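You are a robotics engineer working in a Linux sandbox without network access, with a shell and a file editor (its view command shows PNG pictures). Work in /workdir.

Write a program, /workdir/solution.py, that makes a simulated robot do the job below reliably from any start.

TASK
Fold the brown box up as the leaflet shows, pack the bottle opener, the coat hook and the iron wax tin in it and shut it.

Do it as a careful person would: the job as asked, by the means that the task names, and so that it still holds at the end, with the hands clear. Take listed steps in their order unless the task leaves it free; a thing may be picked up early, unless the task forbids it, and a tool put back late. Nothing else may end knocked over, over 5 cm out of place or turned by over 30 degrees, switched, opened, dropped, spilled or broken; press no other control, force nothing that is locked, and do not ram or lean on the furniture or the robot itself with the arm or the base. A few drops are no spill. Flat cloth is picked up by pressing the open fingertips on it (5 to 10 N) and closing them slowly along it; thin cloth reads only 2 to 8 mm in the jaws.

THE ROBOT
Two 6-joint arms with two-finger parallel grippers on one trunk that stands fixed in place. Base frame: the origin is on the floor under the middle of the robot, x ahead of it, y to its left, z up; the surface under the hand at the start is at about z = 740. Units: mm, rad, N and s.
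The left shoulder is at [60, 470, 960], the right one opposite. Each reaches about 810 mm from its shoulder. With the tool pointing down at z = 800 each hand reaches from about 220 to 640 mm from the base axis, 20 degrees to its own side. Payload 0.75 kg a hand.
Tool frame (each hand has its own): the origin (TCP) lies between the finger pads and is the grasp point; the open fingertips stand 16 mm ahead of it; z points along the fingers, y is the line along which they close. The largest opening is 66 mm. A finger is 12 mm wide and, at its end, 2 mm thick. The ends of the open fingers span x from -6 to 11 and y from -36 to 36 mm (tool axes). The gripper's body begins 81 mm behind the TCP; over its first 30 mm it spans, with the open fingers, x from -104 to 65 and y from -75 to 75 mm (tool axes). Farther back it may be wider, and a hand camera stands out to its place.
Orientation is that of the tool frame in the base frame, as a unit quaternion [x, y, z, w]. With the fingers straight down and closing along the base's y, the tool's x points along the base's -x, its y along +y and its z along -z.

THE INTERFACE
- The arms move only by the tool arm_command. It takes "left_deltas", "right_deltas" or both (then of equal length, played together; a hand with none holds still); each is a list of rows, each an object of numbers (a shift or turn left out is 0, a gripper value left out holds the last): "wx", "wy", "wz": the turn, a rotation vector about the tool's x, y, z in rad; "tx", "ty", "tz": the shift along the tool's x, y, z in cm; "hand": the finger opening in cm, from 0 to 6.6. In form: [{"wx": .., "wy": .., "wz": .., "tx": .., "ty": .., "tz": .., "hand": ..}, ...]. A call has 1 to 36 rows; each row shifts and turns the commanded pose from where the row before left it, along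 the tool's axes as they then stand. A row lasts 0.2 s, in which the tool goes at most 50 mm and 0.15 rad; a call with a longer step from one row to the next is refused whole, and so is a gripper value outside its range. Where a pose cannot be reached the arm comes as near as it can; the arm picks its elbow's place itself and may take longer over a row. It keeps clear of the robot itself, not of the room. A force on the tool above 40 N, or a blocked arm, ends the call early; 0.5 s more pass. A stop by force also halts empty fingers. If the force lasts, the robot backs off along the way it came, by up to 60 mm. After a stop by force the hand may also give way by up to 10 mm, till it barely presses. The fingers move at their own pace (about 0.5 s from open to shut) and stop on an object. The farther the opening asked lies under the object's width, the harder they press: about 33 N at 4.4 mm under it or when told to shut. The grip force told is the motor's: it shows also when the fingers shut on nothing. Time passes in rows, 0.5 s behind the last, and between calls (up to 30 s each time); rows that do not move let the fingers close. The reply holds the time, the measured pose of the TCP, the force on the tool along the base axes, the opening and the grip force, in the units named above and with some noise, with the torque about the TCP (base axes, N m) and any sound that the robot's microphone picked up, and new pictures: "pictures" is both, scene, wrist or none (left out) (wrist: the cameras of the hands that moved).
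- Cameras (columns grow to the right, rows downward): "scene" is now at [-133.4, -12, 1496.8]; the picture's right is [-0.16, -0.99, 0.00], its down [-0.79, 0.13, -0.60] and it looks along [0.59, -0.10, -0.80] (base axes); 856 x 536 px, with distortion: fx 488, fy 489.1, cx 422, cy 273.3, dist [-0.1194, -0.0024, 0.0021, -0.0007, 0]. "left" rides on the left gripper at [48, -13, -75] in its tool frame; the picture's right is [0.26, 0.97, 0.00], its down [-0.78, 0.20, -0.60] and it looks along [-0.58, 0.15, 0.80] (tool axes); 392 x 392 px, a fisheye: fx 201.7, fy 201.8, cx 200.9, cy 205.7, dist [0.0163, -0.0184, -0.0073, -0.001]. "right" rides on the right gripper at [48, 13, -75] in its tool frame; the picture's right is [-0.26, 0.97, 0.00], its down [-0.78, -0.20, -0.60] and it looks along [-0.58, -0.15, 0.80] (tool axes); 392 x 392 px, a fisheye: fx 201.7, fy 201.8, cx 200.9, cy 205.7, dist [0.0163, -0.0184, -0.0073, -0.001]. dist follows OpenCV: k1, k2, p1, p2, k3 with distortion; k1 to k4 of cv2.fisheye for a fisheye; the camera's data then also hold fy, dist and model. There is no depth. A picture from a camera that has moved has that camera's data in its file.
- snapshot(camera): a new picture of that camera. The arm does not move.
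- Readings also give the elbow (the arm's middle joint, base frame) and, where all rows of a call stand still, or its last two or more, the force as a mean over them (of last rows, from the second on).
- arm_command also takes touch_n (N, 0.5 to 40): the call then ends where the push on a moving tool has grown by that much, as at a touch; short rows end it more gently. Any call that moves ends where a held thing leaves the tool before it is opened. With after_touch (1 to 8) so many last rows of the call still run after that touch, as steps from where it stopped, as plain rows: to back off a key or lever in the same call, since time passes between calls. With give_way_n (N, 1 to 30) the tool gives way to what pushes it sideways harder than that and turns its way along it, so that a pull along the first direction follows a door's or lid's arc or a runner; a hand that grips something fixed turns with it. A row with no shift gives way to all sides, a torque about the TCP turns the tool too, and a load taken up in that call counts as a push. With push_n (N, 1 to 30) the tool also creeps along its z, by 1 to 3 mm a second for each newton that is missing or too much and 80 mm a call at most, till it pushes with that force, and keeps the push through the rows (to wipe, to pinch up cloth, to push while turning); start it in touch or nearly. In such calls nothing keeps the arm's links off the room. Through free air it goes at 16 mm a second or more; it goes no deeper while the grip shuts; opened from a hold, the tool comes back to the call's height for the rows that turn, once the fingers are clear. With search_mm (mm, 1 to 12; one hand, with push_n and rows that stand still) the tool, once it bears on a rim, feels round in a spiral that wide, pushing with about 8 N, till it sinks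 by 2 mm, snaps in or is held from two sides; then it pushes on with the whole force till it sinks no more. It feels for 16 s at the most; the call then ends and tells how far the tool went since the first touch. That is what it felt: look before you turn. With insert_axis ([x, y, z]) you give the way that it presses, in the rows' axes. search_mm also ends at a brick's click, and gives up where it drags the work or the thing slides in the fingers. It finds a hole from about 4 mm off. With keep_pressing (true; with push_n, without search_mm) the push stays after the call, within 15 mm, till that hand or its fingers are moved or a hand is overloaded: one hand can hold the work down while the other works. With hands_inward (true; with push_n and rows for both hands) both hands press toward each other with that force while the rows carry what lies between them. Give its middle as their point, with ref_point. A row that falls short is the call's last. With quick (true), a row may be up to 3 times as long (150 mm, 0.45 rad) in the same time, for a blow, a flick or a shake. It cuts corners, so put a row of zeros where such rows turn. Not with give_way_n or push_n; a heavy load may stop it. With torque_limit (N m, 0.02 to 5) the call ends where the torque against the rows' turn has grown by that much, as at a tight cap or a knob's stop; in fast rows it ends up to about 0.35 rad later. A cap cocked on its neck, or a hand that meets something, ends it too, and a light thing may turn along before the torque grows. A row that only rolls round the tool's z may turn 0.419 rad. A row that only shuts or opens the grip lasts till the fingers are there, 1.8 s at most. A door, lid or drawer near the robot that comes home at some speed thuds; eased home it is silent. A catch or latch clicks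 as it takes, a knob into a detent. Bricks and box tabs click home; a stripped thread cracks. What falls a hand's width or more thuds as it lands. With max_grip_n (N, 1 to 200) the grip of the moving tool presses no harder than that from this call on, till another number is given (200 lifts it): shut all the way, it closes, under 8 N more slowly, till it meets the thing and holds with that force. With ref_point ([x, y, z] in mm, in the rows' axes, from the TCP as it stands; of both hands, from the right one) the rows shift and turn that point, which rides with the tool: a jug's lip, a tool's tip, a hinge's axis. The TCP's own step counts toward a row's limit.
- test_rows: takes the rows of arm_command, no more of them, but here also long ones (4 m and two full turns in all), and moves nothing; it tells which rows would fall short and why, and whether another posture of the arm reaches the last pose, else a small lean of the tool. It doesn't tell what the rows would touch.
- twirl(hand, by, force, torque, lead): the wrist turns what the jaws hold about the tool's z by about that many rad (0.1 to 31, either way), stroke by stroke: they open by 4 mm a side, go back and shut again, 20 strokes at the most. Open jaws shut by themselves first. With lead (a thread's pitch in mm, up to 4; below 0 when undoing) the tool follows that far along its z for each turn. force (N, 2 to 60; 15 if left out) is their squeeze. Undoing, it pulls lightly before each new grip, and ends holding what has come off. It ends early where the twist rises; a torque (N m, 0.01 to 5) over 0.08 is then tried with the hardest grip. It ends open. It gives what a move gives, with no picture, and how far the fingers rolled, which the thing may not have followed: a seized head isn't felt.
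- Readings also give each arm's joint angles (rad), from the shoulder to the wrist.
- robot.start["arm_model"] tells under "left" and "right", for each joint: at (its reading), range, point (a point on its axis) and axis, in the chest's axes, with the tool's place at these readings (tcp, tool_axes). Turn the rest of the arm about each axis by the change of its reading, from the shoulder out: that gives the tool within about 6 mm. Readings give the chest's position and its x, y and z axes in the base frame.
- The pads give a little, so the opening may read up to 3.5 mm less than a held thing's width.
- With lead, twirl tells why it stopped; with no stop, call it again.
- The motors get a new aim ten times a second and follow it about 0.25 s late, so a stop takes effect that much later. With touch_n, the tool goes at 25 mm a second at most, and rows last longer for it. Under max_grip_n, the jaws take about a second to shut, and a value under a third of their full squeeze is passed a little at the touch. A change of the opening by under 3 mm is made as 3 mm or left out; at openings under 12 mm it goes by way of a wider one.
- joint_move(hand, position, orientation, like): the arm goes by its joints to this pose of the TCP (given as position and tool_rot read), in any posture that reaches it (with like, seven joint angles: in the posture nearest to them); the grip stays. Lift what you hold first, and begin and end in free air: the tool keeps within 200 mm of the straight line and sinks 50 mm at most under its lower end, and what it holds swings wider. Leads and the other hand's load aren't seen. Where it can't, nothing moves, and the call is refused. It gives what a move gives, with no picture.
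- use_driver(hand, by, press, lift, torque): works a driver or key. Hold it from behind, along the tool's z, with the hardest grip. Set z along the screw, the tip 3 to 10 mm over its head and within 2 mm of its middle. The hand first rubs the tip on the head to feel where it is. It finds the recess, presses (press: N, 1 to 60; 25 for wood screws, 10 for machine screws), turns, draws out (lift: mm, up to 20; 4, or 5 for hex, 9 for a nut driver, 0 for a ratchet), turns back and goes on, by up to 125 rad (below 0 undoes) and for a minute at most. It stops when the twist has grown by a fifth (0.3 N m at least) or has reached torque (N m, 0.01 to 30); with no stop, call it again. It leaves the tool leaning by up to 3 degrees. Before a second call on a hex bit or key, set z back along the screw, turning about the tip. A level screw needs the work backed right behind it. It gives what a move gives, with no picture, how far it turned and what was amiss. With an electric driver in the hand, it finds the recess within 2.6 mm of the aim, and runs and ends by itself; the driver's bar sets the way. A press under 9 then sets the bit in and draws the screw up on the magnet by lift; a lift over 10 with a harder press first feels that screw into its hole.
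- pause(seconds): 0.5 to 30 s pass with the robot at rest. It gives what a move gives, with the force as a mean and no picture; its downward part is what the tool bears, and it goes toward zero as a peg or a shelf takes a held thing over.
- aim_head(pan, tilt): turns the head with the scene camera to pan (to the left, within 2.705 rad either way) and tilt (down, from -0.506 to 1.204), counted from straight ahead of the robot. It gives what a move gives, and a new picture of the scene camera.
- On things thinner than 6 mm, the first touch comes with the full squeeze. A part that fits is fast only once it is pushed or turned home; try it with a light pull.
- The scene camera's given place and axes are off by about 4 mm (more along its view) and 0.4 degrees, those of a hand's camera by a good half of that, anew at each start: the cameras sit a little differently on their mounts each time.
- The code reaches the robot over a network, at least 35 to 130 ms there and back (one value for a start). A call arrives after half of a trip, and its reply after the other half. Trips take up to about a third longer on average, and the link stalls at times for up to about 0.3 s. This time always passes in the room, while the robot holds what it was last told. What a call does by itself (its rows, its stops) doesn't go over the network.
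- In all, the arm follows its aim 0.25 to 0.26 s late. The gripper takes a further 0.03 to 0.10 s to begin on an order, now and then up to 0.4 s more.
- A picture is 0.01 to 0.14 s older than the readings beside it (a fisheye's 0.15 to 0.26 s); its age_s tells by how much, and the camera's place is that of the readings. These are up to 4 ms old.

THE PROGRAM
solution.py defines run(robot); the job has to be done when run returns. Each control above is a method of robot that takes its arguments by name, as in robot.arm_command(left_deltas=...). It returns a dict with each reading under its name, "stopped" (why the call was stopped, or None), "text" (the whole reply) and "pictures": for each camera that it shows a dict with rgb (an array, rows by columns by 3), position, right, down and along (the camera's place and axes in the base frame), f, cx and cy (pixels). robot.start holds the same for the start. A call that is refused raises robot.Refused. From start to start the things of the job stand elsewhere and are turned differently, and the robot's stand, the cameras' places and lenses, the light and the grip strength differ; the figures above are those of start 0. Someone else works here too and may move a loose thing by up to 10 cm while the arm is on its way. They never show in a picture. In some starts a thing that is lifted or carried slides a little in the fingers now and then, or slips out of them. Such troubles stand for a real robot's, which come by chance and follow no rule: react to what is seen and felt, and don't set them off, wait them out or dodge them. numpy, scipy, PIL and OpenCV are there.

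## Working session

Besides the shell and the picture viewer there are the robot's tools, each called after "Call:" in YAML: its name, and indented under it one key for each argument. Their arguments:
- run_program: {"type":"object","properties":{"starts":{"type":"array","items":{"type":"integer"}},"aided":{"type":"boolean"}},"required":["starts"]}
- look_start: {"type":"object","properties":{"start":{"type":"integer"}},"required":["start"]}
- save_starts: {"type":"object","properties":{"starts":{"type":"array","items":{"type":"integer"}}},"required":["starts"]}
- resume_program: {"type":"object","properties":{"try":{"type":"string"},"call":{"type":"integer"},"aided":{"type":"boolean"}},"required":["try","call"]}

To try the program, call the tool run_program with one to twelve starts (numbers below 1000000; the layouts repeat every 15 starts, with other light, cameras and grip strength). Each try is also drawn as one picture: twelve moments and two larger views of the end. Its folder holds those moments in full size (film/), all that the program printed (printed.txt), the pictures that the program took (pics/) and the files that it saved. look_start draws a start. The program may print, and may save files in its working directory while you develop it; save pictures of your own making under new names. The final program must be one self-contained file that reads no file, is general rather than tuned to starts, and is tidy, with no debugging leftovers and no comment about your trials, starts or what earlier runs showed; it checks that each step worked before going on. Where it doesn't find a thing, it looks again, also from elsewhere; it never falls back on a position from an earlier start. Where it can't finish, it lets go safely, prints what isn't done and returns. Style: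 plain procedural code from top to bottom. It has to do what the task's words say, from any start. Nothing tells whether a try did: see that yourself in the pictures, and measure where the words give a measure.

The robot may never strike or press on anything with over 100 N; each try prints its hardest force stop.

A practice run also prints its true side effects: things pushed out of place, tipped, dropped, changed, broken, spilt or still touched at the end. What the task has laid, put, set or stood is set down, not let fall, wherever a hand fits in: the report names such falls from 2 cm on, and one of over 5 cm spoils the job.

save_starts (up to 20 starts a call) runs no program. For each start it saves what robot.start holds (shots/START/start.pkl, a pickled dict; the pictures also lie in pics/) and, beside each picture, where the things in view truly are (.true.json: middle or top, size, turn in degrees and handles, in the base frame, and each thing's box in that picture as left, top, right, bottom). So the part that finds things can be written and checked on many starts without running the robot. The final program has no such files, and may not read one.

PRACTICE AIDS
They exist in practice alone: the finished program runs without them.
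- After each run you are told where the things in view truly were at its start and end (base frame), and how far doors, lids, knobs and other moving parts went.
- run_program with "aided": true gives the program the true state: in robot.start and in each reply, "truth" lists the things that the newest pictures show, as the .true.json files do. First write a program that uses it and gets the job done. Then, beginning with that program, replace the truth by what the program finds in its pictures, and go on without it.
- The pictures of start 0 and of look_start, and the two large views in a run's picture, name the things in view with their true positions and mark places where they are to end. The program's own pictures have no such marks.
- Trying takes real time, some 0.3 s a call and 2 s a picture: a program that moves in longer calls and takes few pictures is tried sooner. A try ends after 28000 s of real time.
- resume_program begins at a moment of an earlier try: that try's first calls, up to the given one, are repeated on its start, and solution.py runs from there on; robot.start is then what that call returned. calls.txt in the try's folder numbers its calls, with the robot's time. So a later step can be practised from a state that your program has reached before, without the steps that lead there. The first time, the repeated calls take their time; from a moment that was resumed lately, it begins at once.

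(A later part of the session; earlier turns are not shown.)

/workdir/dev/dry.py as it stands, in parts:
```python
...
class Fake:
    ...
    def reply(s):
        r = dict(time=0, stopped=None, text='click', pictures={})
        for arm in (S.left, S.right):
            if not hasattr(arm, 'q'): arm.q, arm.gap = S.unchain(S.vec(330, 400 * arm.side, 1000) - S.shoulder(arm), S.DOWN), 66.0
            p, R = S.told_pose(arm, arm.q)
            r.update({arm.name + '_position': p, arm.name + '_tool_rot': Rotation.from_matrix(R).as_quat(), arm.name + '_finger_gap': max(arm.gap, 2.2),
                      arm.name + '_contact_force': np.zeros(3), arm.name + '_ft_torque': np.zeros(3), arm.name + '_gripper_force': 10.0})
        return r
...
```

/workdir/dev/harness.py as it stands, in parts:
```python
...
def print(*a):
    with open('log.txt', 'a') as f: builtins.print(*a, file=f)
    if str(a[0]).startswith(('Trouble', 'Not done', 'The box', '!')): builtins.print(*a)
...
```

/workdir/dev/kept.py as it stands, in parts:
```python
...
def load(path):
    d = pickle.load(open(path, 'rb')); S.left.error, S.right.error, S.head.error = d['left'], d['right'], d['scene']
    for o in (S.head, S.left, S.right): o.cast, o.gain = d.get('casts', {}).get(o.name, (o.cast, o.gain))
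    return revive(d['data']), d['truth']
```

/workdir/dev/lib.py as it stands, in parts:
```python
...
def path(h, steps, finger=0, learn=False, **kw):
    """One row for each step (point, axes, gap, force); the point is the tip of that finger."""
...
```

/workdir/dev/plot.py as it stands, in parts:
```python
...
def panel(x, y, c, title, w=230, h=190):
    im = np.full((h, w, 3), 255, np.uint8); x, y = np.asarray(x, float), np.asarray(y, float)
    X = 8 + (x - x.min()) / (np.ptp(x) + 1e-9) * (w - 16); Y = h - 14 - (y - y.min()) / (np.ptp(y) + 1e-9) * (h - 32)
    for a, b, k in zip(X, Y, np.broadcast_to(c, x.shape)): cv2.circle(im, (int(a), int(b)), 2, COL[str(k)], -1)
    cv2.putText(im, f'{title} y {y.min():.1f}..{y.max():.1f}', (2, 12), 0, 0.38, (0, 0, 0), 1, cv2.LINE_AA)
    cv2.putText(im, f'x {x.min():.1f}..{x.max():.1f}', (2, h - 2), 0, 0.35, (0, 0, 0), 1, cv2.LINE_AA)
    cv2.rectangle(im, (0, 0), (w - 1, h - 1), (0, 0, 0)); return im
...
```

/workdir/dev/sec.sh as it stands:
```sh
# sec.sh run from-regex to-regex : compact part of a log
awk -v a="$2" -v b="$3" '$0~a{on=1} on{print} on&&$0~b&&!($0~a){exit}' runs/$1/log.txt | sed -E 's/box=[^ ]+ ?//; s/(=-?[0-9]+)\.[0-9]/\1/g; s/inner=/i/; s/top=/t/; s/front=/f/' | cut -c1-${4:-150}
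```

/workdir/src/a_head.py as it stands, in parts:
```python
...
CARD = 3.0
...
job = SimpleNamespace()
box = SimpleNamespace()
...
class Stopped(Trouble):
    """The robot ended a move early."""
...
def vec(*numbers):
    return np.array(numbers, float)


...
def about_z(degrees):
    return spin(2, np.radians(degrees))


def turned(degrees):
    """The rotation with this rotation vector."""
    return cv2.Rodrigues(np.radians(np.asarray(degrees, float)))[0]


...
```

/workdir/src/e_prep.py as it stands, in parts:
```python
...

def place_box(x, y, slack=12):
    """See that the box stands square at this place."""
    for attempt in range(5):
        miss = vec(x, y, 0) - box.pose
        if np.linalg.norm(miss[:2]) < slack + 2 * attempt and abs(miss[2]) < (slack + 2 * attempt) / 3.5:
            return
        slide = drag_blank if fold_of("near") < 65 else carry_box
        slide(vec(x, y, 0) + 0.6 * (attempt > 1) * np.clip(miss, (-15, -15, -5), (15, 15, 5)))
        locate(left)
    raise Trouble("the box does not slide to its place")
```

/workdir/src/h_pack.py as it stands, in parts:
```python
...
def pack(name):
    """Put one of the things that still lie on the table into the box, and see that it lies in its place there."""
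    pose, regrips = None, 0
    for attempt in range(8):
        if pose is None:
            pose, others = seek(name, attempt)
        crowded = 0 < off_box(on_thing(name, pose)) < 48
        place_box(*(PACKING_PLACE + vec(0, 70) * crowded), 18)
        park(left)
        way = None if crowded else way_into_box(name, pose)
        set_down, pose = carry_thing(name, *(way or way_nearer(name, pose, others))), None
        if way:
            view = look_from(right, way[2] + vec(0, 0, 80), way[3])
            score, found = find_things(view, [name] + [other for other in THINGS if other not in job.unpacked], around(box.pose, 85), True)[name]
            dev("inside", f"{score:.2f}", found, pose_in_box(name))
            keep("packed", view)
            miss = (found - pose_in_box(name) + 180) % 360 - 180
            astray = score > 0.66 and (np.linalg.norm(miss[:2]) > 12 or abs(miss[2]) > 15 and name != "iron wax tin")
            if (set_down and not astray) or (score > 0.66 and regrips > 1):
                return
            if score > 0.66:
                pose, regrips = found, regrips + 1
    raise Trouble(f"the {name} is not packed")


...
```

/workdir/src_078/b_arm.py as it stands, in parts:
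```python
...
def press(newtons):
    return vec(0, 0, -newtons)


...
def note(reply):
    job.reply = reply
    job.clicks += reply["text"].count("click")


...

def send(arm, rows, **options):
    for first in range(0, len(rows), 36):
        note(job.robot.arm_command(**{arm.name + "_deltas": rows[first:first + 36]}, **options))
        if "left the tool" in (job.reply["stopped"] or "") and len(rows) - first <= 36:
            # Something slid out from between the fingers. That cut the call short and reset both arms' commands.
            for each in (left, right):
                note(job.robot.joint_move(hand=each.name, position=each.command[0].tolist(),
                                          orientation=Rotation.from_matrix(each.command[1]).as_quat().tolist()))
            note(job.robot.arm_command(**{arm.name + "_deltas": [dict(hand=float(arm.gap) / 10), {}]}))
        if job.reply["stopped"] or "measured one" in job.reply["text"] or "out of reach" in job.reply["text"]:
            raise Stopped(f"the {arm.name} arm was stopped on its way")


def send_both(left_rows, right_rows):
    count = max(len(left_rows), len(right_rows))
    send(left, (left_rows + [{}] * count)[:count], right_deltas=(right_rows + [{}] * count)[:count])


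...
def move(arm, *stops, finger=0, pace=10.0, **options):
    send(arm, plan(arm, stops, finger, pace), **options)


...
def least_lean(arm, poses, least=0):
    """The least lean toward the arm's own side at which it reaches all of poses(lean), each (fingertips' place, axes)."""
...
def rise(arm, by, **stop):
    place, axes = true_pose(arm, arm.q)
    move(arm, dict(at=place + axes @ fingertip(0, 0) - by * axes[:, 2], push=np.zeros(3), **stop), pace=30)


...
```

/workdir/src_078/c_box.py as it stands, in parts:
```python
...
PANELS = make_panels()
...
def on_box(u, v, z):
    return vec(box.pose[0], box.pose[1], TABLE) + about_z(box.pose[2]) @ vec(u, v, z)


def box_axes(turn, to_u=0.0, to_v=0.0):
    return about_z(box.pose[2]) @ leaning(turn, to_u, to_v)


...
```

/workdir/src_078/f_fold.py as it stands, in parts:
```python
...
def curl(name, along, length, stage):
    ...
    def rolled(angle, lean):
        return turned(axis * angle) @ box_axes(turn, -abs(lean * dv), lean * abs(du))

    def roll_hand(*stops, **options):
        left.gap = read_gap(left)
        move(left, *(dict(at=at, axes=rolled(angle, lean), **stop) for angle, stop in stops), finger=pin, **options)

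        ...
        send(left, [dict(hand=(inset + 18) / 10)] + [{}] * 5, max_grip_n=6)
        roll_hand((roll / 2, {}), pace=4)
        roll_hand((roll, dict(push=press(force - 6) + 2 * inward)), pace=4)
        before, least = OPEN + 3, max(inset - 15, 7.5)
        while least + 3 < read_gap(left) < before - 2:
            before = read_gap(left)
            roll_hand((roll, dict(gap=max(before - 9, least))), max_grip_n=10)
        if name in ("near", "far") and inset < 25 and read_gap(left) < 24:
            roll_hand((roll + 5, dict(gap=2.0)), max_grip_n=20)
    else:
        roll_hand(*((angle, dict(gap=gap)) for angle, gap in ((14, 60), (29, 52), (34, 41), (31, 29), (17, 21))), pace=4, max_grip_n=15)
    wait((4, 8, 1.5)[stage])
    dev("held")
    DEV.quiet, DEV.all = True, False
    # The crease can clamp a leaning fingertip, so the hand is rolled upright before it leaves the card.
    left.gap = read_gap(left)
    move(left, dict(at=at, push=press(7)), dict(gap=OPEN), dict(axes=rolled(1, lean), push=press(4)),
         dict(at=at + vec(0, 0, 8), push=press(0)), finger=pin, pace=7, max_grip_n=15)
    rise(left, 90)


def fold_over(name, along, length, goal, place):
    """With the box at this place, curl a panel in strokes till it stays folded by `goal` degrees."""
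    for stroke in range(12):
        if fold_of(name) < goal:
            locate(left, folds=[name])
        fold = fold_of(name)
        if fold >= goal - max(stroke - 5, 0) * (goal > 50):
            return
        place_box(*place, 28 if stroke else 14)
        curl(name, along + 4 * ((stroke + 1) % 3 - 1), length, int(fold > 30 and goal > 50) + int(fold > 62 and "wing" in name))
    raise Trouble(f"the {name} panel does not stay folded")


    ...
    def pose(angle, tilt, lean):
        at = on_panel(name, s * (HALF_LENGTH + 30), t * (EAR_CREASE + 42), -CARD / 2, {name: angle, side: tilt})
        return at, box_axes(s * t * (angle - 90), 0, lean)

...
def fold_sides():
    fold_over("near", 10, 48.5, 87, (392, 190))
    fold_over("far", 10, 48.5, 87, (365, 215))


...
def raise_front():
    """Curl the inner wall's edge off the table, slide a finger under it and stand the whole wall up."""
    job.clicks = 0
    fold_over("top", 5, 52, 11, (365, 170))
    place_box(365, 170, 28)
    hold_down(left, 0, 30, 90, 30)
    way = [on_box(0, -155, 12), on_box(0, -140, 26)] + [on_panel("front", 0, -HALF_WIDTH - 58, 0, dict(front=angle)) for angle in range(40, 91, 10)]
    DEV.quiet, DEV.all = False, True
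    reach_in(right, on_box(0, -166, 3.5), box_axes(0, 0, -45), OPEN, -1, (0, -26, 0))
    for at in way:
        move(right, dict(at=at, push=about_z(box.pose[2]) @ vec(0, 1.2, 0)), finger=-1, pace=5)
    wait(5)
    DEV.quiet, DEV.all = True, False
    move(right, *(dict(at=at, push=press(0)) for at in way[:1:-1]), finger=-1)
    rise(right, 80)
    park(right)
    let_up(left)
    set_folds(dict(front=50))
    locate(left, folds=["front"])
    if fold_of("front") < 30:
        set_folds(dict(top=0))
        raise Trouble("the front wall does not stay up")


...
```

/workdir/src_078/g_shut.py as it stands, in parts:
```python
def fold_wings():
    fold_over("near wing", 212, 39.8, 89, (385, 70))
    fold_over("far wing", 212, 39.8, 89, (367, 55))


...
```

```bash
cd /workdir; grep -B6 -A1 "Trouble in tilting" runs/082_start1053/log.txt | cut -c1-250; for k in 1019 1013 40; do echo == $k; grep -B5 -A1 "Trouble in locking" runs/082_start$k/log.txt | cut -c1-330; done
```

```text
#527 seen 452 0.011 0.94 [396.4  89.9   5. ] far wing:94.9 box=395,88,1/5/0 fw=92.7
MARK 8 call=527 t=951 
#530 seen 442 0.009 0.94 [396.4  90.3   4.9] back:-0.5 
#539 seen 375 0.010 0.74 [362.6  91.   -0.7] box=360,88,1/-1/0
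 546 stop [-1.2, 2.5, 2.8] [297.7, 311.6, 777.8] [367.5, 91.3, 759.2]
 546l [-76 212 19] e[-2 -1 -1] F3 g2.0/33 box=363,87,0/-2/0 stopped in row 7 (right hand): the force on the tool passed its limit at 40 N (the readings are from after the stop); the commanded pose is now the measured one
Trouble in tilting the lid: the left arm was stopped on its way
#546 where ['tilt_lid:1065', 'bend_lid:1039', 'move:281', 'send:235'] 
== 1019
 431r [-0 -66 15] e[3 3 4] F2 g25.4/4 inner=54.4 stopped in row 4 (right hand): the held thing left the tool; the commanded pose is now the measured one
 432 joint_move [-0.7, -0.9, 21.0] [368.7, 149.9, 758.1] [367.0, 34.6, 776.5] []
 433 joint_move [-0.5, 0.0, 22.3] [368.7, 149.9, 758.1] [367.0, 34.5, 776.5] []
 434 stop [0.8, 1.0, 2.5] [369.0, 149.3, 758.6] [366.9, 34.5, 776.5]
 434r [-0 -66 15] e[3 3 4] F2 g25.1/4  stopped in row 1 (right hand): the held thing left the tool; the commanded pose is now the measured one
Trouble in locking the front wall: the right arm was stopped on its way
#434 where ['lock_front:999', 'roll_front:930', 'move:281', 'send:235'] 
== 1013
 392r [0 -66 15] e[3 2 5] F3 g25.5/3 inner=53.7 stopped in row 4 (right hand): the held thing left the tool; the commanded pose is now the measured one
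 393 joint_move [3.7, -6.0, 15.3] [365.7, 152.0, 757.2] [364.9, 39.7, 777.8] []
 394 joint_move [4.0, -6.8, 16.1] [365.6, 152.1, 757.1] [364.8, 39.8, 777.6] []
 395 stop [0.5, 0.7, 2.4] [365.8, 151.6, 757.3] [364.9, 39.7, 777.6]
 395r [0 -66 15] e[3 2 5] F3 g25.5/3 box=364,100,0/0/0 stopped in row 2 (right hand): the held thing left the tool; the commanded pose is now the measured one
Trouble in locking the front wall: the right arm was stopped on its way
#395 where ['lock_front:999', 'roll_front:930', 'move:281', 'send:235'] 
== 40
 384r [-0 -66 15] e[1 3 5] F4 g25.2/3 inner=53.5 stopped in row 4 (right hand): the held thing left the tool; the commanded pose is now the measured one
 385 joint_move [0.4, -1.7, 17.4] [362.3, 149.2, 758.4] [368.5, 29.3, 776.9] []
 386 joint_move [-0.7, -3.8, 17.5] [362.4, 149.2, 758.4] [368.7, 29.4, 775.8] []
 387 stop [0.5, 1.0, 2.8] [362.6, 148.7, 758.7] [368.0, 29.4, 774.7]
 387r [-0 -66 15] e[1 3 3] F2 g25.0/2 inner=56.0 stopped in row 1 (right hand): the held thing left the tool; the commanded pose is now the measured one
Trouble in locking the front wall: the right arm was stopped on its way
#387 where ['lock_front:999', 'roll_front:930', 'move:281', 'send:235'] 
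```

```bash
cd /workdir; for k in runs/07[678]_start* runs/082_start*; do n=$(grep -c "left the tool" $k/log.txt); [ $n -gt 0 ] && echo -n "${k:5:13}:$n  "; done; echo; grep -h "left the tool" runs/07[678]_start*/log.txt runs/082_start*/log.txt | cut -c1-75; echo; grep -B9 -A14 -m1 "left the tool" runs/082_start1019/log.txt | cut -c1-110 | head -10;  echo; sh dev/sec.sh 082_start1029 6 7 110 | head -40; sed -n '540,546p' runs/082_start1053/calls.txt | cut -c1-200
```

```text
076_start16:2  076_start17:1  076_start29:3  077_start18:3  077_start21:1  077_start24:1  077_start26:1  078_start31:1  078_start32:2  078_start34:1  078_start35:6  078_start38:1  078_start42:3  078_start44:2  082_start1013:5  082_start1019:5  082_start1028:1  082_start1029:1  082_start1030:4  082_start1046:2  082_start1049:2  082_start1052:1  082_start1053:2  082_start40:6  
 144l [-73 14 4] e[-3 -0 7] F6 g5.6/5 box=404,189,0/3/0 nbe=-13.4 nfe=-13.1
 444r [0 -66 15] e[2 1 2] F1 g25.9/2 box=367,93,0/0/0 inner=52.2 top=96.4 s
 383r [0 -66 15] e[4 3 5] F2 g24.8/3 inner=53.8 ffe=90.0 stopped in row 4 (
 438r [-0 -60 25] e[1 3 5] F4 g40.0/4 inner=20.8 top=97.8 stopped in row 4 
 442r [-0 -62 19] e[2 2 3] F3 g32.8/3 inner=39.2 stopped in row 3 (right ha
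 446r [0 -66 15] e[3 2 2] F3 g24.4/3 inner=56.7 stopped in row 4 (right han
 383r [0 -60 25] e[1 3 5] F2 g40.5/4 inner=19.2 top=98.1 stopped in row 4 (
 387r [-0 -63 19] e[1 3 4] F2 g35.6/1 inner=36.1 stopped in row 3 (right ha
 391r [0 -67 15] e[2 3 1] F2 g23.9/4 inner=58.2 top=98.1 stopped in row 4 (
 349r [-0 -63 19] e[1 3 8] F4 g33.8/3 inner=31.8 ffe=91.7 stopped in row 3 
 337r [0 -66 15] e[3 3 8] F2 g25.2/3 inner=51.0 ffe=90.6 stopped in row 4 (
 398r [0 -66 15] e[1 3 4] F1 g24.1/3 front=90.3 inner=56.6 stopped in row 4
 367r [0 -67 15] e[2 3 5] F4 g24.3/4 inner=53.8 ffe=90.5 stopped in row 4 (
 385r [-0 -63 19] e[3 3 7] F3 g33.1/3 inner=33.5 stopped in row 3 (right ha
 389r [-0 -67 15] e[3 3 6] F3 g23.8/4 inner=54.1 stopped in row 4 (right ha
 372r [-0 -62 19] e[3 3 6] F4 g32.9/3 inner=35.1 ffe=91.8 stopped in row 3 
 144l [-70 6 4] e[-5 -0 6] F5 g8.3/3 box=395,185,0/-2/0 nbe=-7.8 nfe=-7.5 n
 395r [0 -62 19] e[3 4 7] F3 g32.7/2 inner=34.1 stopped in row 3 (right han
 399r [0 -67 15] e[3 4 5] F2 g25.3/3 inner=52.6 stopped in row 4 (right han
 402r [0 -67 15] e[3 4 4] F2 g25.1/2 inner=55.0 top=97.6 stopped in row 1 (
 419r [-0 -59 32] e[1 1 -1] F2 g45.1/3 front=81.2 inner=41.4 near=89.7 far=
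 425r [0 -67 15] e[-1 3 2] F1 g25.1/2 inner=57.3 top=97.2 stopped in row 4 
 386r [0 -66 15] e[3 1 5] F4 g23.4/4 inner=55.4 ffe=90.0 stopped in row 4 (
 150l [-70 6 4] e[-2 -1 6] F6 g6.9/4 box=415,186,0/3/0 nbe=-12.1 nfe=-11.9 
 233l [70 10 4] e[7 0 8] F5 g7.3/3 fbe=-6.4 ffe=-6.2 far=137.0 stopped in r
 374r [-0 -62 20] e[3 3 7] F3 g33.7/2 inner=34.4 stopped in row 3 (right ha
 350r [-0 -63 20] e[2 2 3] F1 g34.3/2 inner=39.4 top=96.7 stopped in row 3 
 354r [-0 -66 15] e[2 1 5] F1 g26.2/2 inner=54.0 stopped in row 4 (right ha
 388r [0 -63 20] e[4 2 7] F2 g33.3/4 inner=33.3 stopped in row 3 (right han
 392r [0 -66 15] e[3 2 5] F3 g25.5/3 inner=53.7 stopped in row 4 (right han
 395r [0 -66 15] e[3 2 5] F3 g25.5/3 box=364,100,0/0/0 stopped in row 2 (ri
 414r [0 -62 20] e[-0 1 2] F2 g35.4/1 box=359,99,0/-1/0 front=87.9 far=89.7
 418r [0 -66 15] e[0 2 1] F3 g24.6/2 front=88.7 inner=59.0 top=97.1 stopped
 423r [0 -60 25] e[3 3 3] F2 g39.4/6 inner=24.0 top=97.8 stopped in row 4 (
 427r [-0 -62 20] e[2 3 5] F4 g33.8/3 inner=36.0 stopped in row 3 (right ha
 431r [-0 -66 15] e[3 3 4] F2 g25.4/4 inner=54.4 stopped in row 4 (right ha
 434r [-0 -66 15] e[3 3 4] F2 g25.1/4  stopped in row 1 (right hand): the h
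 596l [68 208 6] e[3 -0 5] F6 g4.0/3 fw=140.9 stopped in row 2 (left hand):
 528r [0 -66 15] e[0 7 7] F1 g33.4/3 inner=39.4 stopped in row 1 (right han
 445r [0 -66 15] e[3 3 6] F2 g24.5/4 inner=54.3 stopped in row 4 (right han
 182l [-75 10 8] e[1 0 2] F4 g14.7/1 box=403,198,0/6/0 nbe=-1.0 nfe=-0.9 ne
 282l [70 10 4] e[8 1 8] F4 g5.5/3 box=345,218,0/2/0 fbe=-8.3 ffe=-8.0 far=
 455r [-0 -62 19] e[0 4 5] F2 g35.2/2 front=89.9 inner=35.1 stopped in row 
 459r [-0 -67 15] e[0 2 3] F3 g23.7/4 inner=56.6 stopped in row 4 (right ha
 423r [-0 -62 19] e[1 3 5] F2 g33.1/3 front=90.2 inner=36.6 stopped in row 
 427r [-0 -66 15] e[0 2 2] F2 g24.3/3 inner=56.3 stopped in row 4 (right ha
 400r [-0 -66 15] e[1 3 5] F4 g24.2/4 inner=54.4 stopped in row 4 (right ha
 557l [68 212 6] e[5 -1 8] F2 g6.5/5 fw=134.2 stopped in row 2 (left hand):
 444r [0 -66 15] e[4 2 7] F1 g24.3/4 inner=52.3 ffe=90.8 stopped in row 4 (
 389r [0 -63 20] e[2 4 6] F3 g34.3/2 front=90.4 inner=34.3 stopped in row 3
 393r [0 -67 15] e[2 3 3] F5 g24.8/4 inner=55.3 stopped in row 4 (right han
 161l [-70 6 4] e[-1 -1 4] F3 g12.0/15 box=395,193,1/3/0 nbe=-18.2 nfe=-18.
 243l [70 10 4] e[7 -1 8] F4 g7.2/4 box=343,217,0/2/0 fbe=-8.4 ffe=-8.2 far
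 384r [-0 -66 15] e[1 3 5] F4 g25.2/3 inner=53.5 stopped in row 4 (right ha
 387r [-0 -66 15] e[1 3 3] F2 g25.0/2 inner=56.0 stopped in row 1 (right ha
 406r [-0 -63 20] e[0 2 -0] F2 g33.6/2 front=88.0 top=93.1 stopped in row 3
 410r [0 -66 15] e[0 3 1] F2 g26.4/4 front=88.8 inner=57.1 top=96.5 stopped

#412 seen 279 0.010 0.73 [366.  100.2   0.2] box=364,100,0/0/0 near=87.7
 416r [0 -182 137] e[-3 -1 -1] F2 g54.6/0 
 417r [0 -182 60] e[0 1 2] F3 g54.6/0 
 418r [0 -152 52] e[1 1 1] F3 g54.6/0 
 419r [-0 -68 53] e[1 2 1] F-2 g60.5/0 front=90.6 inner=8.1 nfe=90.1 ffe=91.5 top=36.2
 420r [0 -62 47] e[3 3 3] F5 g56.4/0 inner=11.7 ffe=93.0 top=52.9
 421r [-0 -60 40] e[3 4 4] F5 g50.5/0 near=88.5 ffe=94.5 far=87.2 top=72.4
 422r [0 -59 32] e[3 3 2] F5 g46.2/2 front=88.9 near=89.7 ffe=92.0 far=89.8 top=94.7
 423 stop [0.3, -0.2, 1.6] [367.6, 151.2, 758.6] [368.1, 38.5, 786.7]
 423r [0 -60 25] e[3 3 3] F2 g39.4/6 inner=24.0 top=97.8 stopped in row 4 (right hand): the held thing left th

#6 seen 293 0.006 0.98 [418.2  55.6   7.1] 
MARK 1 call=6 t=6 
#8 seen 292 0.006 0.98 [418.2  55.6   7.1] 
#29 cast -0.018 1.02 head 0.106 1.23 
#32 seen 231 0.005 0.88 [418.1  55.7   7.1] 
540 968.6 s arm_command
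541 972.4 s arm_command
542 973.7 s arm_command
543 975.3 s arm_command
544 979.6 s arm_command
545 981.0 s arm_command
546 984.8 s arm_command
```

```bash
cd /workdir; sed -n '1030,1040p' runs/082_start1053/solution.py; grep -A12 "Trouble in tilting" runs/082_start1053/log.txt | cut -c1-150; grep -h -A3 "MARK 8" runs/082_start10[245]*/log.txt | grep -v MARK | cut -c1-120 | head -8;  grep -h "^ [0-9]*l \[-7[0-9] 21[0-9] " runs/082_start*/log.txt runs/078_start*/log.txt | grep "/1[0-9]\|/[23][0-9]" | cut -c1-100 | head -24
```

```text
    place_box(365, 90)
    park(left)
    hold_down(right, 0, 18, -90, 36, 15)
    folds = fold_of("back"), fold_of("lid"), max(fold_of("flap"), 40 - fold_of("back"))
    begin = grip(*folds)
    swing(left, begin["at"] - 70 * begin["axes"][:, 2], begin["axes"], 56.0)
    move(left, begin, pace=20)
    learn_trim(left)
    DEV.quiet, DEV.all = False, True
    move(left, dict(gap=0.0), max_grip_n=15)
    check_held(name)
Trouble in tilting the lid: the left arm was stopped on its way
#546 where ['tilt_lid:1065', 'bend_lid:1039', 'move:281', 'send:235'] 
 547r [0 18 6] e[3 -71 92] F-2 g29.0/0 box=362,87,1/-3/0
 548l [-76 212 19] e[-10 78 94] F-4 g26.1/0 
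 549 joint_move [-0.1, -0.2, -2.8] [288.7, 386.5, 875.4] [330.8, -397.9, 995.1] []
 550 joint_move [-0.4, 0.6, -3.5] [325.9, 401.2, 989.7] [330.0, -398.5, 994.7] []
#553 seen 456 0.013 0.94 [363.8  89.1  -2.5] back:-0.4 
 554r [0 18 96] e[-1 0 -0] F1 g5.3/0 
 555r [0 18 18] e[-0 2 1] F2 g5.3/0 
 556r [0 18 6] e[1 -1 -1] F17 g5.3/0 box=362,86,0/-3/0
 557l [-76 253 77] e[0 -1 0] F2 g56.1/0 
 558l [-76 212 20] e[-1 1 1] F3 g56.1/0 
 559l [-76 212 20] e[-1 -1 -0] F6 g2.3/18 box=364,84,0/-4/0
#665 seen 522 0.010 0.93 [370.5  52.7   2.7] back:-0.0 
#674 seen 459 0.010 0.73 [362.9  87.1  -0.5] box=360,89,0/-1/0
 681l [-76 212 20] e[0 0 -0] F8 g2.1/28 box=362,87,0/-3/0
--
#584 seen 459 0.007 0.96 [369.9  58.6   1.4] back:0.1 
#593 seen 403 0.012 0.76 [367.9  89.6  -0. ] box=360,89,1/-1/0
 600l [-77 212 21] e[-0 -0 -0] F5 g2.5/16 box=362,87,0/-2/0 nw=92.4
--
 572l [-76 212 20] e[-1 1 -1] F7 g2.7/15 box=364,86,0/-3/0 nw=93.4
 624l [-76 212 20] e[-3 -3 -0] F8 g1.9/32 box=363,85,0/-3/0 nw=91.7
 681l [-76 212 20] e[0 0 -0] F8 g2.1/28 box=362,87,0/-3/0
 600l [-77 212 21] e[-0 -0 -0] F5 g2.5/16 box=362,87,0/-2/0 nw=92.4
 629l [-76 212 20] e[1 -0 0] F2 g2.5/13 box=364,87,0/-1/0 nw=92.9
 609l [-77 212 20] e[-1 -0 -1] F2 g2.2/16 box=362,88,0/-2/0
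 585l [-76 212 20] e[-1 -1 -1] F7 g2.4/15 box=364,85,0/-2/0 nw=92.4
 546l [-76 212 19] e[-2 -1 -1] F3 g2.0/33 box=363,87,0/-2/0 stopped in row 7 (right hand): the force
 559l [-76 212 20] e[-1 -1 -0] F6 g2.3/18 box=364,84,0/-4/0
 544l [-76 212 21] e[-0 -1 -0] F-0 g2.2/17 box=363,86,0/-2/0
 557l [-76 212 21] e[-3 0 -1] F6 g2.4/22 box=362,87,0/-1/0 nw=93.0
```

```bash
cd /workdir; python3 - <<'E'
p='src/b_arm.py'; s=open(p).read()
a=s.index('def send(arm'); b=s.index('def send_both')
s=s[:a]+'''def send(arm, rows, **options):
    for first in range(0, len(rows), 36):
        note(job.robot.arm_command(**{arm.name + "_deltas": rows[first:first + 36]}, **options))
        for _ in range(4):
            if "left the tool" in (job.reply["stopped"] or "") and len(rows) - first <= 36:
                # Something slid out from between the fingers. That cut the call short and reset both arms' commands.
                for each in (left, right):
                    note(job.robot.joint_move(hand=each.name, position=each.command[0].tolist(),
                                              orientation=Rotation.from_matrix(each.command[1]).as_quat().tolist()))
                note(job.robot.arm_command(**{arm.name + "_deltas": [dict(hand=float(arm.gap) / 10), {}]}))
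        if job.reply["stopped"] or "measured one" in job.reply["text"] or "out of reach" in job.reply["text"]:
            raise Stopped(f"the {arm.name} arm was stopped on its way")


'''+s[b:]
open(p,'w').write(s)
p='src/f_fold.py'; s=open(p).read()
s=s.replace("roll_hand((roll + 5, dict(gap=2.0)), max_grip_n=20)","roll_hand((roll + 5, dict(gap=2.0, push=press(force - 11) + 2 * inward)), max_grip_n=20)")
s=s.replace('''    # The crease can clamp a leaning fingertip, so the hand is rolled upright before it leaves the card.
''','''    # The crease can clamp a leaning fingertip, so the hand leaves the card upright; it ends aslant, to see the panel.
''')
s=s.replace('''         dict(at=at + vec(0, 0, 8), push=press(0)), finger=pin, pace=7, max_grip_n=15)
    rise(left, 90)
''','''         dict(at=at + vec(0, 0, 8), push=press(0)), finger=pin, pace=7, max_grip_n=15)
    move(left, dict(at=at + vec(0, 0, 8) - 90 * rolled(roll / 2, lean)[:, 2], axes=rolled(roll / 2, lean)), finger=pin, pace=30)
''')
open(p,'w').write(s)
E
sh dev/mk.sh; timeout 500 python3 dev/dry.py 2>&1 | grep -v shut_lid | tail -22; grep -h "out of the left" -B4 runs/078_start*/log.txt | cut -c1-140 | head
```

```text
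left roll_hand:808 rail~floor=7 rail~table=10
left curl:850 rail~floor=9 rail~table=12
-- folding the ears
left fold_ear:898 eye~other.eye=27
left fold_ear:898 d405~other.eye=11 d405~other.wrist=19 d405~other.rail=24
-- raising the front wall
-- locking the front wall
right roll_front:932 rail~other.eye=23
right roll_front:932 rail~other.eye=18
right roll_front:935 rail~other.eye=18
right roll_front:941 rail~other.eye=25
right roll_front:941 rail~other.eye=24
right roll_front:943 rail~other.eye=29
right roll_front:946 rail~other.eye=29
right roll_front:947 rail~inner=8 rail~other.eye=29
right roll_front:950 rail~inner=8 rail~other.eye=29
-- folding the wings
-- tilting the lid
-- raising the rear wall and the flap
left bend_lid:1044 rail~other.forearm=16
-- shutting the lid
left send_both:241 rail~lid=7
 512l [98 212 2] e[-1 1 -1] F25 g64.6/11 
 513l [97 212 2] e[-0 1 -1] F17 g64.6/10 fw=3.0
 514l [87 212 27] e[-6 2 -8] F27 g45.8/0 box=367,57,1/0/0 fw=2.1
#520 seen 507 0.007 0.93 [362.1  58.   -1.6] far wing:2.3 box=362,59,0/-1/0
Trouble in folding the wings: the box is out of the left hand's reach
```

```bash
cd /workdir; cat > /tmp/e.py <<'E'
import sys; sys.path.insert(0,'/workdir/dev')
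from kept import *
from kept import S
globals().update({k:v for k,v in vars(S).items() if not k.startswith('__')})
box.folds=np.zeros(len(PANELS))
def lean_for(name,along,inset,roll):
    _, crease, (du, dv), _ = PANELS[name]
    pin, turn = -(du + dv), -90 * abs(du)
    at = on_box(crease[0] - inset * du + along * abs(dv), crease[1] - inset * dv + along * abs(du), CARD)
    axis = about_z(box.pose[2]) @ vec(dv, -du, 0)
    rolled=lambda angle,lean: turned(axis * angle) @ box_axes(turn, -abs(lean * dv), lean * abs(du))
    try: return least_lean(left, lambda lean: [(at - rolled(angle, lean) @ vec(0, 33 * pin, 0), rolled(angle, lean)) for angle in (-6, roll + 5)])
    except Trouble: return 99
for name,c,al,ins in (('far wing',(367,55),212,22),('near wing',(385,70),212,22),('far',(365,215),10,14),('near',(392,190),10,14),('top',(365,170),5,10)):
    print(name,c)
    for dx in (-30,-15,0,15,30):
        row=[]
        for dy in (-30,-15,0,15,30):
            w=[]
            for yaw in (-7,0,7):
                box.pose=vec(c[0]+dx,c[1]+dy,yaw); w.append(lean_for(name,al,ins,36 if name=='top' else 47))
            row.append('%2d/%2d/%2d'%tuple(w))
        print(dx,' '.join(row))
E
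python3 /tmp/e.py
```

```text
(no output)
```

```bash
cd /workdir; sed -i 's/^globals().update.*/_print=print; globals().update({k:v for k,v in vars(S).items() if not k.startswith("__")}); print=_print/' /tmp/e.py; python3 /tmp/e.py; rm -f log.txt
```

```text
far wing (367, 55)
-30  0/ 0/ 0 99/ 0/ 0 99/ 0/ 0 99/ 0/ 0 99/99/ 0
-15  0/ 0/ 0 99/ 0/ 0 99/ 0/ 0 99/ 0/ 0 99/99/ 0
0  0/ 0/ 0 99/ 0/ 0 99/ 0/ 0 99/ 0/ 0 40/99/ 0
15  0/ 0/ 0 99/ 0/ 0 99/ 0/ 0 99/99/ 0 40/99/ 0
30  0/ 0/ 0 99/ 0/ 0 99/ 0/ 0 40/99/ 0 38/99/ 0
near wing (385, 70)
-30  0/ 0/ 0  0/ 0/ 0  0/ 0/ 0  0/ 0/ 0  0/ 0/ 0
-15  0/ 0/ 0  0/ 0/ 0  0/ 0/ 0  0/ 0/ 0  0/ 0/ 0
0  0/ 0/ 0  0/ 0/ 0  0/ 0/ 0  0/ 0/ 0  0/ 0/ 0
15  0/ 0/ 0  0/ 0/ 0  0/ 0/ 0  0/ 0/ 0  0/ 0/ 0
30  0/ 0/ 0  0/ 0/ 0  0/ 0/ 0  0/ 0/ 0  0/ 0/ 0
far (365, 215)
-30  0/ 0/ 0  0/ 0/ 0  0/ 0/ 0  0/ 0/ 0 99/ 0/ 0
-15  0/ 0/ 0  0/ 0/ 0  0/ 0/ 0  0/ 0/ 0 99/ 0/ 0
0  0/ 0/ 0  0/ 0/ 0  0/ 0/ 0  0/ 0/ 0 99/ 0/ 0
15  0/ 0/ 0  0/ 0/ 0  0/ 0/ 0 99/ 0/ 0 99/ 0/ 0
30  0/ 0/ 0  0/ 0/ 0  0/ 0/ 0 99/ 0/ 0 99/ 0/ 0
near (392, 190)
-30  0/ 0/ 0  0/ 0/ 0  0/ 0/ 0  0/ 0/ 0  0/ 0/ 0
-15  0/ 0/ 0  0/ 0/ 0  0/ 0/ 0  0/ 0/ 0  0/ 0/ 0
0  0/ 0/ 0  0/ 0/ 0  0/ 0/ 0  0/ 0/ 0  0/ 0/ 0
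15  0/ 0/ 0  0/ 0/ 0  0/ 0/ 0  0/ 0/ 0  0/ 0/ 0
30  0/ 0/ 0  0/ 0/ 0  0/ 0/ 0  0/ 0/ 0  0/ 0/ 0
top (365, 170)
-30  0/ 0/ 0  0/ 0/ 0  0/ 0/ 0  0/ 0/ 0  0/ 0/ 0
-15  0/ 0/ 2  0/ 0/ 0  0/ 0/ 0  0/ 0/ 0  0/ 0/ 0
0  0/ 0/ 6  0/ 0/ 0  0/ 0/ 0  0/ 0/ 0  0/ 0/ 0
15  0/ 4/12  0/ 0/ 4  0/ 0/ 0  0/ 0/ 0  0/ 0/ 0
30  2/ 8/32  0/ 2/ 8  0/ 0/ 2  0/ 0/ 0  0/ 0/ 0
```

```bash
cd /workdir; python3 - <<'E'
import re
p='src/e_prep.py'; s=open(p).read()
s=s.replace('''def place_box(x, y, slack=12):
    """See that the box stands square at this place."""''','''def place_box(x, y, turn=0, slack=12):
    """See that the box stands at this place."""''')
s=s.replace("miss = vec(x, y, 0) - box.pose","miss = vec(x, y, turn) - box.pose").replace("slide(vec(x, y, 0) + 0.6","slide(vec(x, y, turn) + 0.6")
open(p,'w').write(s)
p='src/f_fold.py'; s=open(p).read()
s=s.replace("place_box(*place, 28 if stroke else 14)","place_box(*place, slack=28 if stroke else 14)").replace("place_box(365, 170, 28)","place_box(365, 170, slack=28)")
s=s.replace("89, (367, 55))","89, (367, 55, 5))").replace("87, (365, 215))","87, (365, 215, 2))")
open(p,'w').write(s)
p='src/h_pack.py'; s=open(p).read()
s=s.replace("vec(0, 70) * crowded), 18)","vec(0, 70) * crowded), slack=18)")
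open(p,'w').write(s)
E
grep -n "place_box(" src/*; grep -n "place_box" dev/dry.py; sh dev/mk.sh; cat >> /tmp/e.py <<'E'
import itertools
for name,c,al,ins,roll in (('far wing',(367,55,5),212,22,47),('far wing',(367,55,5),212,46,34),('far wing',(367,55,5),212,28,43),('far',(365,215,2),10,14,47),('far',(365,215,2),10,28,43),('top',(365,170,0),5,10,36)):
  for slack in (14,20,28):
    bad=0;n=0
    for a in range(0,360,30):
        for yaw in (-1,0,1):
            for da in (-4,4):
                box.pose=vec(c[0]+slack*np.cos(np.radians(a)),c[1]+slack*np.sin(np.radians(a)),c[2]+yaw*slack/3.5); bad+=lean_for(name,al+da,ins,roll)>12; n+=1
    print(name,ins,slack,bad,n,end=' | ')
  print()
E
python3 /tmp/e.py | tail -6; rm -f log.txt
```

```text
src/e_prep.py:125:def place_box(x, y, turn=0, slack=12):
src/f_fold.py:75:        place_box(*place, slack=28 if stroke else 14)
src/f_fold.py:174:    place_box(372, 115)
src/f_fold.py:187:    place_box(365, 170, slack=28)
src/f_fold.py:210:    place_box(368, 100)
src/g_shut.py:12:    place_box(365, 90)
src/g_shut.py:63:    place_box(*PACKING_PLACE)
src/h_pack.py:204:        place_box(*(PACKING_PLACE + vec(0, 70) * crowded), slack=18)
105:        for pose in LAYOUTS: print(pose); start(pose); guarded(S.place_box, 392, 190)
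far wing 22 14 0 72 | far wing 22 20 8 72 | far wing 22 28 13 72 | 
far wing 46 14 0 72 | far wing 46 20 0 72 | far wing 46 28 0 72 | 
far wing 28 14 0 72 | far wing 28 20 0 72 | far wing 28 28 8 72 | 
far 14 14 0 72 | far 14 20 0 72 | far 14 28 5 72 | 
far 28 14 0 72 | far 28 20 0 72 | far 28 28 0 72 | 
top 10 14 0 72 | top 10 20 0 72 | top 10 28 0 72 | 
```

```bash
cd /workdir; cat > dev/disturb.py <<'E'
import sys,glob,pickle,re,numpy as np
for d in sorted(sum((glob.glob('/workdir/runs/'+a) for a in sys.argv[1:]),[])):
    last={}; out=[]
    for f in sorted(glob.glob(d+'/0*.pkl')+glob.glob(d+'/1*.pkl')):
        T=pickle.load(open(f,'rb'))['truth']
        for n in ('bottle opener','coat hook','iron wax tin'):
            if n in T:
                c=np.array(T[n]['centre'])
                if n in last and np.linalg.norm(c-last[n])>4 and c[2]<750.5: out.append((f.split('/')[-1][:-4],n[:4],last[n][:2].tolist(),c[:2].tolist()))
                last[n]=c
    log=open(d+'/log.txt').read()
    print(d[14:],out,re.findall(r'gripped ([\d.]+)',log),re.findall(r' set ([\d.]+)',log))
E
python3 dev/disturb.py '07[678]_start*' '082_start*' | cut -c1-220
```

```text
076_start16 [('0773_seen', 'coat', [578.0, -239.0], [498.0, -193.0])] ['15.5', '4.6', '4.5', '47.6'] ['15.5', '4.5', '4.5', '47.6']
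076_start17 [] ['15.4', '4.5', '47.2'] ['15.4', '4.5', '47.2']
076_start19 [] [] []
076_start22 [] [] []
076_start29 [] ['15.6', '4.4', '46.5'] ['15.6', '4.4', '46.5']
077_start18 [] ['15.5', '4.3', '47.2'] ['15.5', '4.3', '47.2']
077_start21 [('0595_seen', 'coat', [636.0, -250.0], [535.0, -315.0])] ['15.4', '4.3', '4.3', '46.4'] ['15.4', '4.3', '4.3', '46.4']
077_start24 [] ['15.6', '4.4', '47.3'] ['15.6', '4.4', '47.3']
077_start26 [('0721_seen', 'coat', [531.0, -126.0], [379.0, -254.0])] ['15.6', '4.4', '4.4', '46.9'] ['15.6', '4.4', '4.4', '46.6']
077_start28 [('0581_seen', 'coat', [646.0, -157.0], [384.0, -257.0])] ['15.6', '4.4', '4.5', '47.2'] ['15.6', '4.4', '4.4', '47.2']
078_start30 [] [] []
078_start31 [('0612_seen', 'coat', [578.0, -239.0], [501.0, -193.0])] ['15.5', '4.5', '4.4', '46.6'] ['15.5', '4.4', '4.4', '46.6']
078_start32 [] ['15.6', '4.6', '46.6'] ['15.6', '4.6', '46.6']
078_start34 [] ['15.4', '4.4', '47.1'] ['15.4', '4.4', '47.1']
078_start35 [] ['15.6', '4.6', '47.6'] ['15.6', '4.6', '47.4']
078_start37 [] ['15.6', '4.4', '46.9'] ['15.6', '4.4', '46.9']
078_start38 [('0642_seen', 'coat', [643.0, -240.0], [531.0, -255.0])] ['15.6', '4.6', '4.4', '47.3'] ['15.6', '4.4', '4.4', '47.3']
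078_start40 [] [] []
078_start42 [] ['15.5', '4.6', '46.5'] ['15.5', '4.6', '46.5']
078_start44 [] ['15.6', '4.4', '47.7'] ['15.6', '4.6', '47.7']
082_start1013 [('0664_seen', 'coat', [643.0, -240.0], [529.0, -253.0])] ['15.6', '4.8', '4.5', '47.4'] ['15.6', '4.5', '4.5', '47.4']
082_start1017 [] [] []
082_start1019 [] ['15.5', '4.3', '47.1'] ['15.5', '4.3', '47.1']
082_start1028 [('0773_seen', 'coat', [643.0, -240.0], [533.0, -253.0])] ['15.6', '4.5', '4.3', '46.4'] ['15.6', '4.3', '4.3', '46.4']
082_start1029 [] ['15.5', '4.3', '47.5'] ['15.5', '4.3', '47.5']
082_start1030 [] ['15.6', '4.6', '47.4'] ['15.6', '4.6', '47.4']
082_start1046 [] ['15.5'] ['15.5']
082_start1049 [] ['15.6'] ['15.6']
082_start1052 [] ['15.7', '4.3', '47.3'] ['15.7', '4.3', '47.3']
082_start1053 [] ['15.5', '4.3', '46.2'] ['15.5', '4.3', '45.9']
082_start30 [] ['15.5'] ['15.5']
082_start40 [] ['15.6', '4.6', '47.5'] ['15.6', '4.6', '47.5']
```

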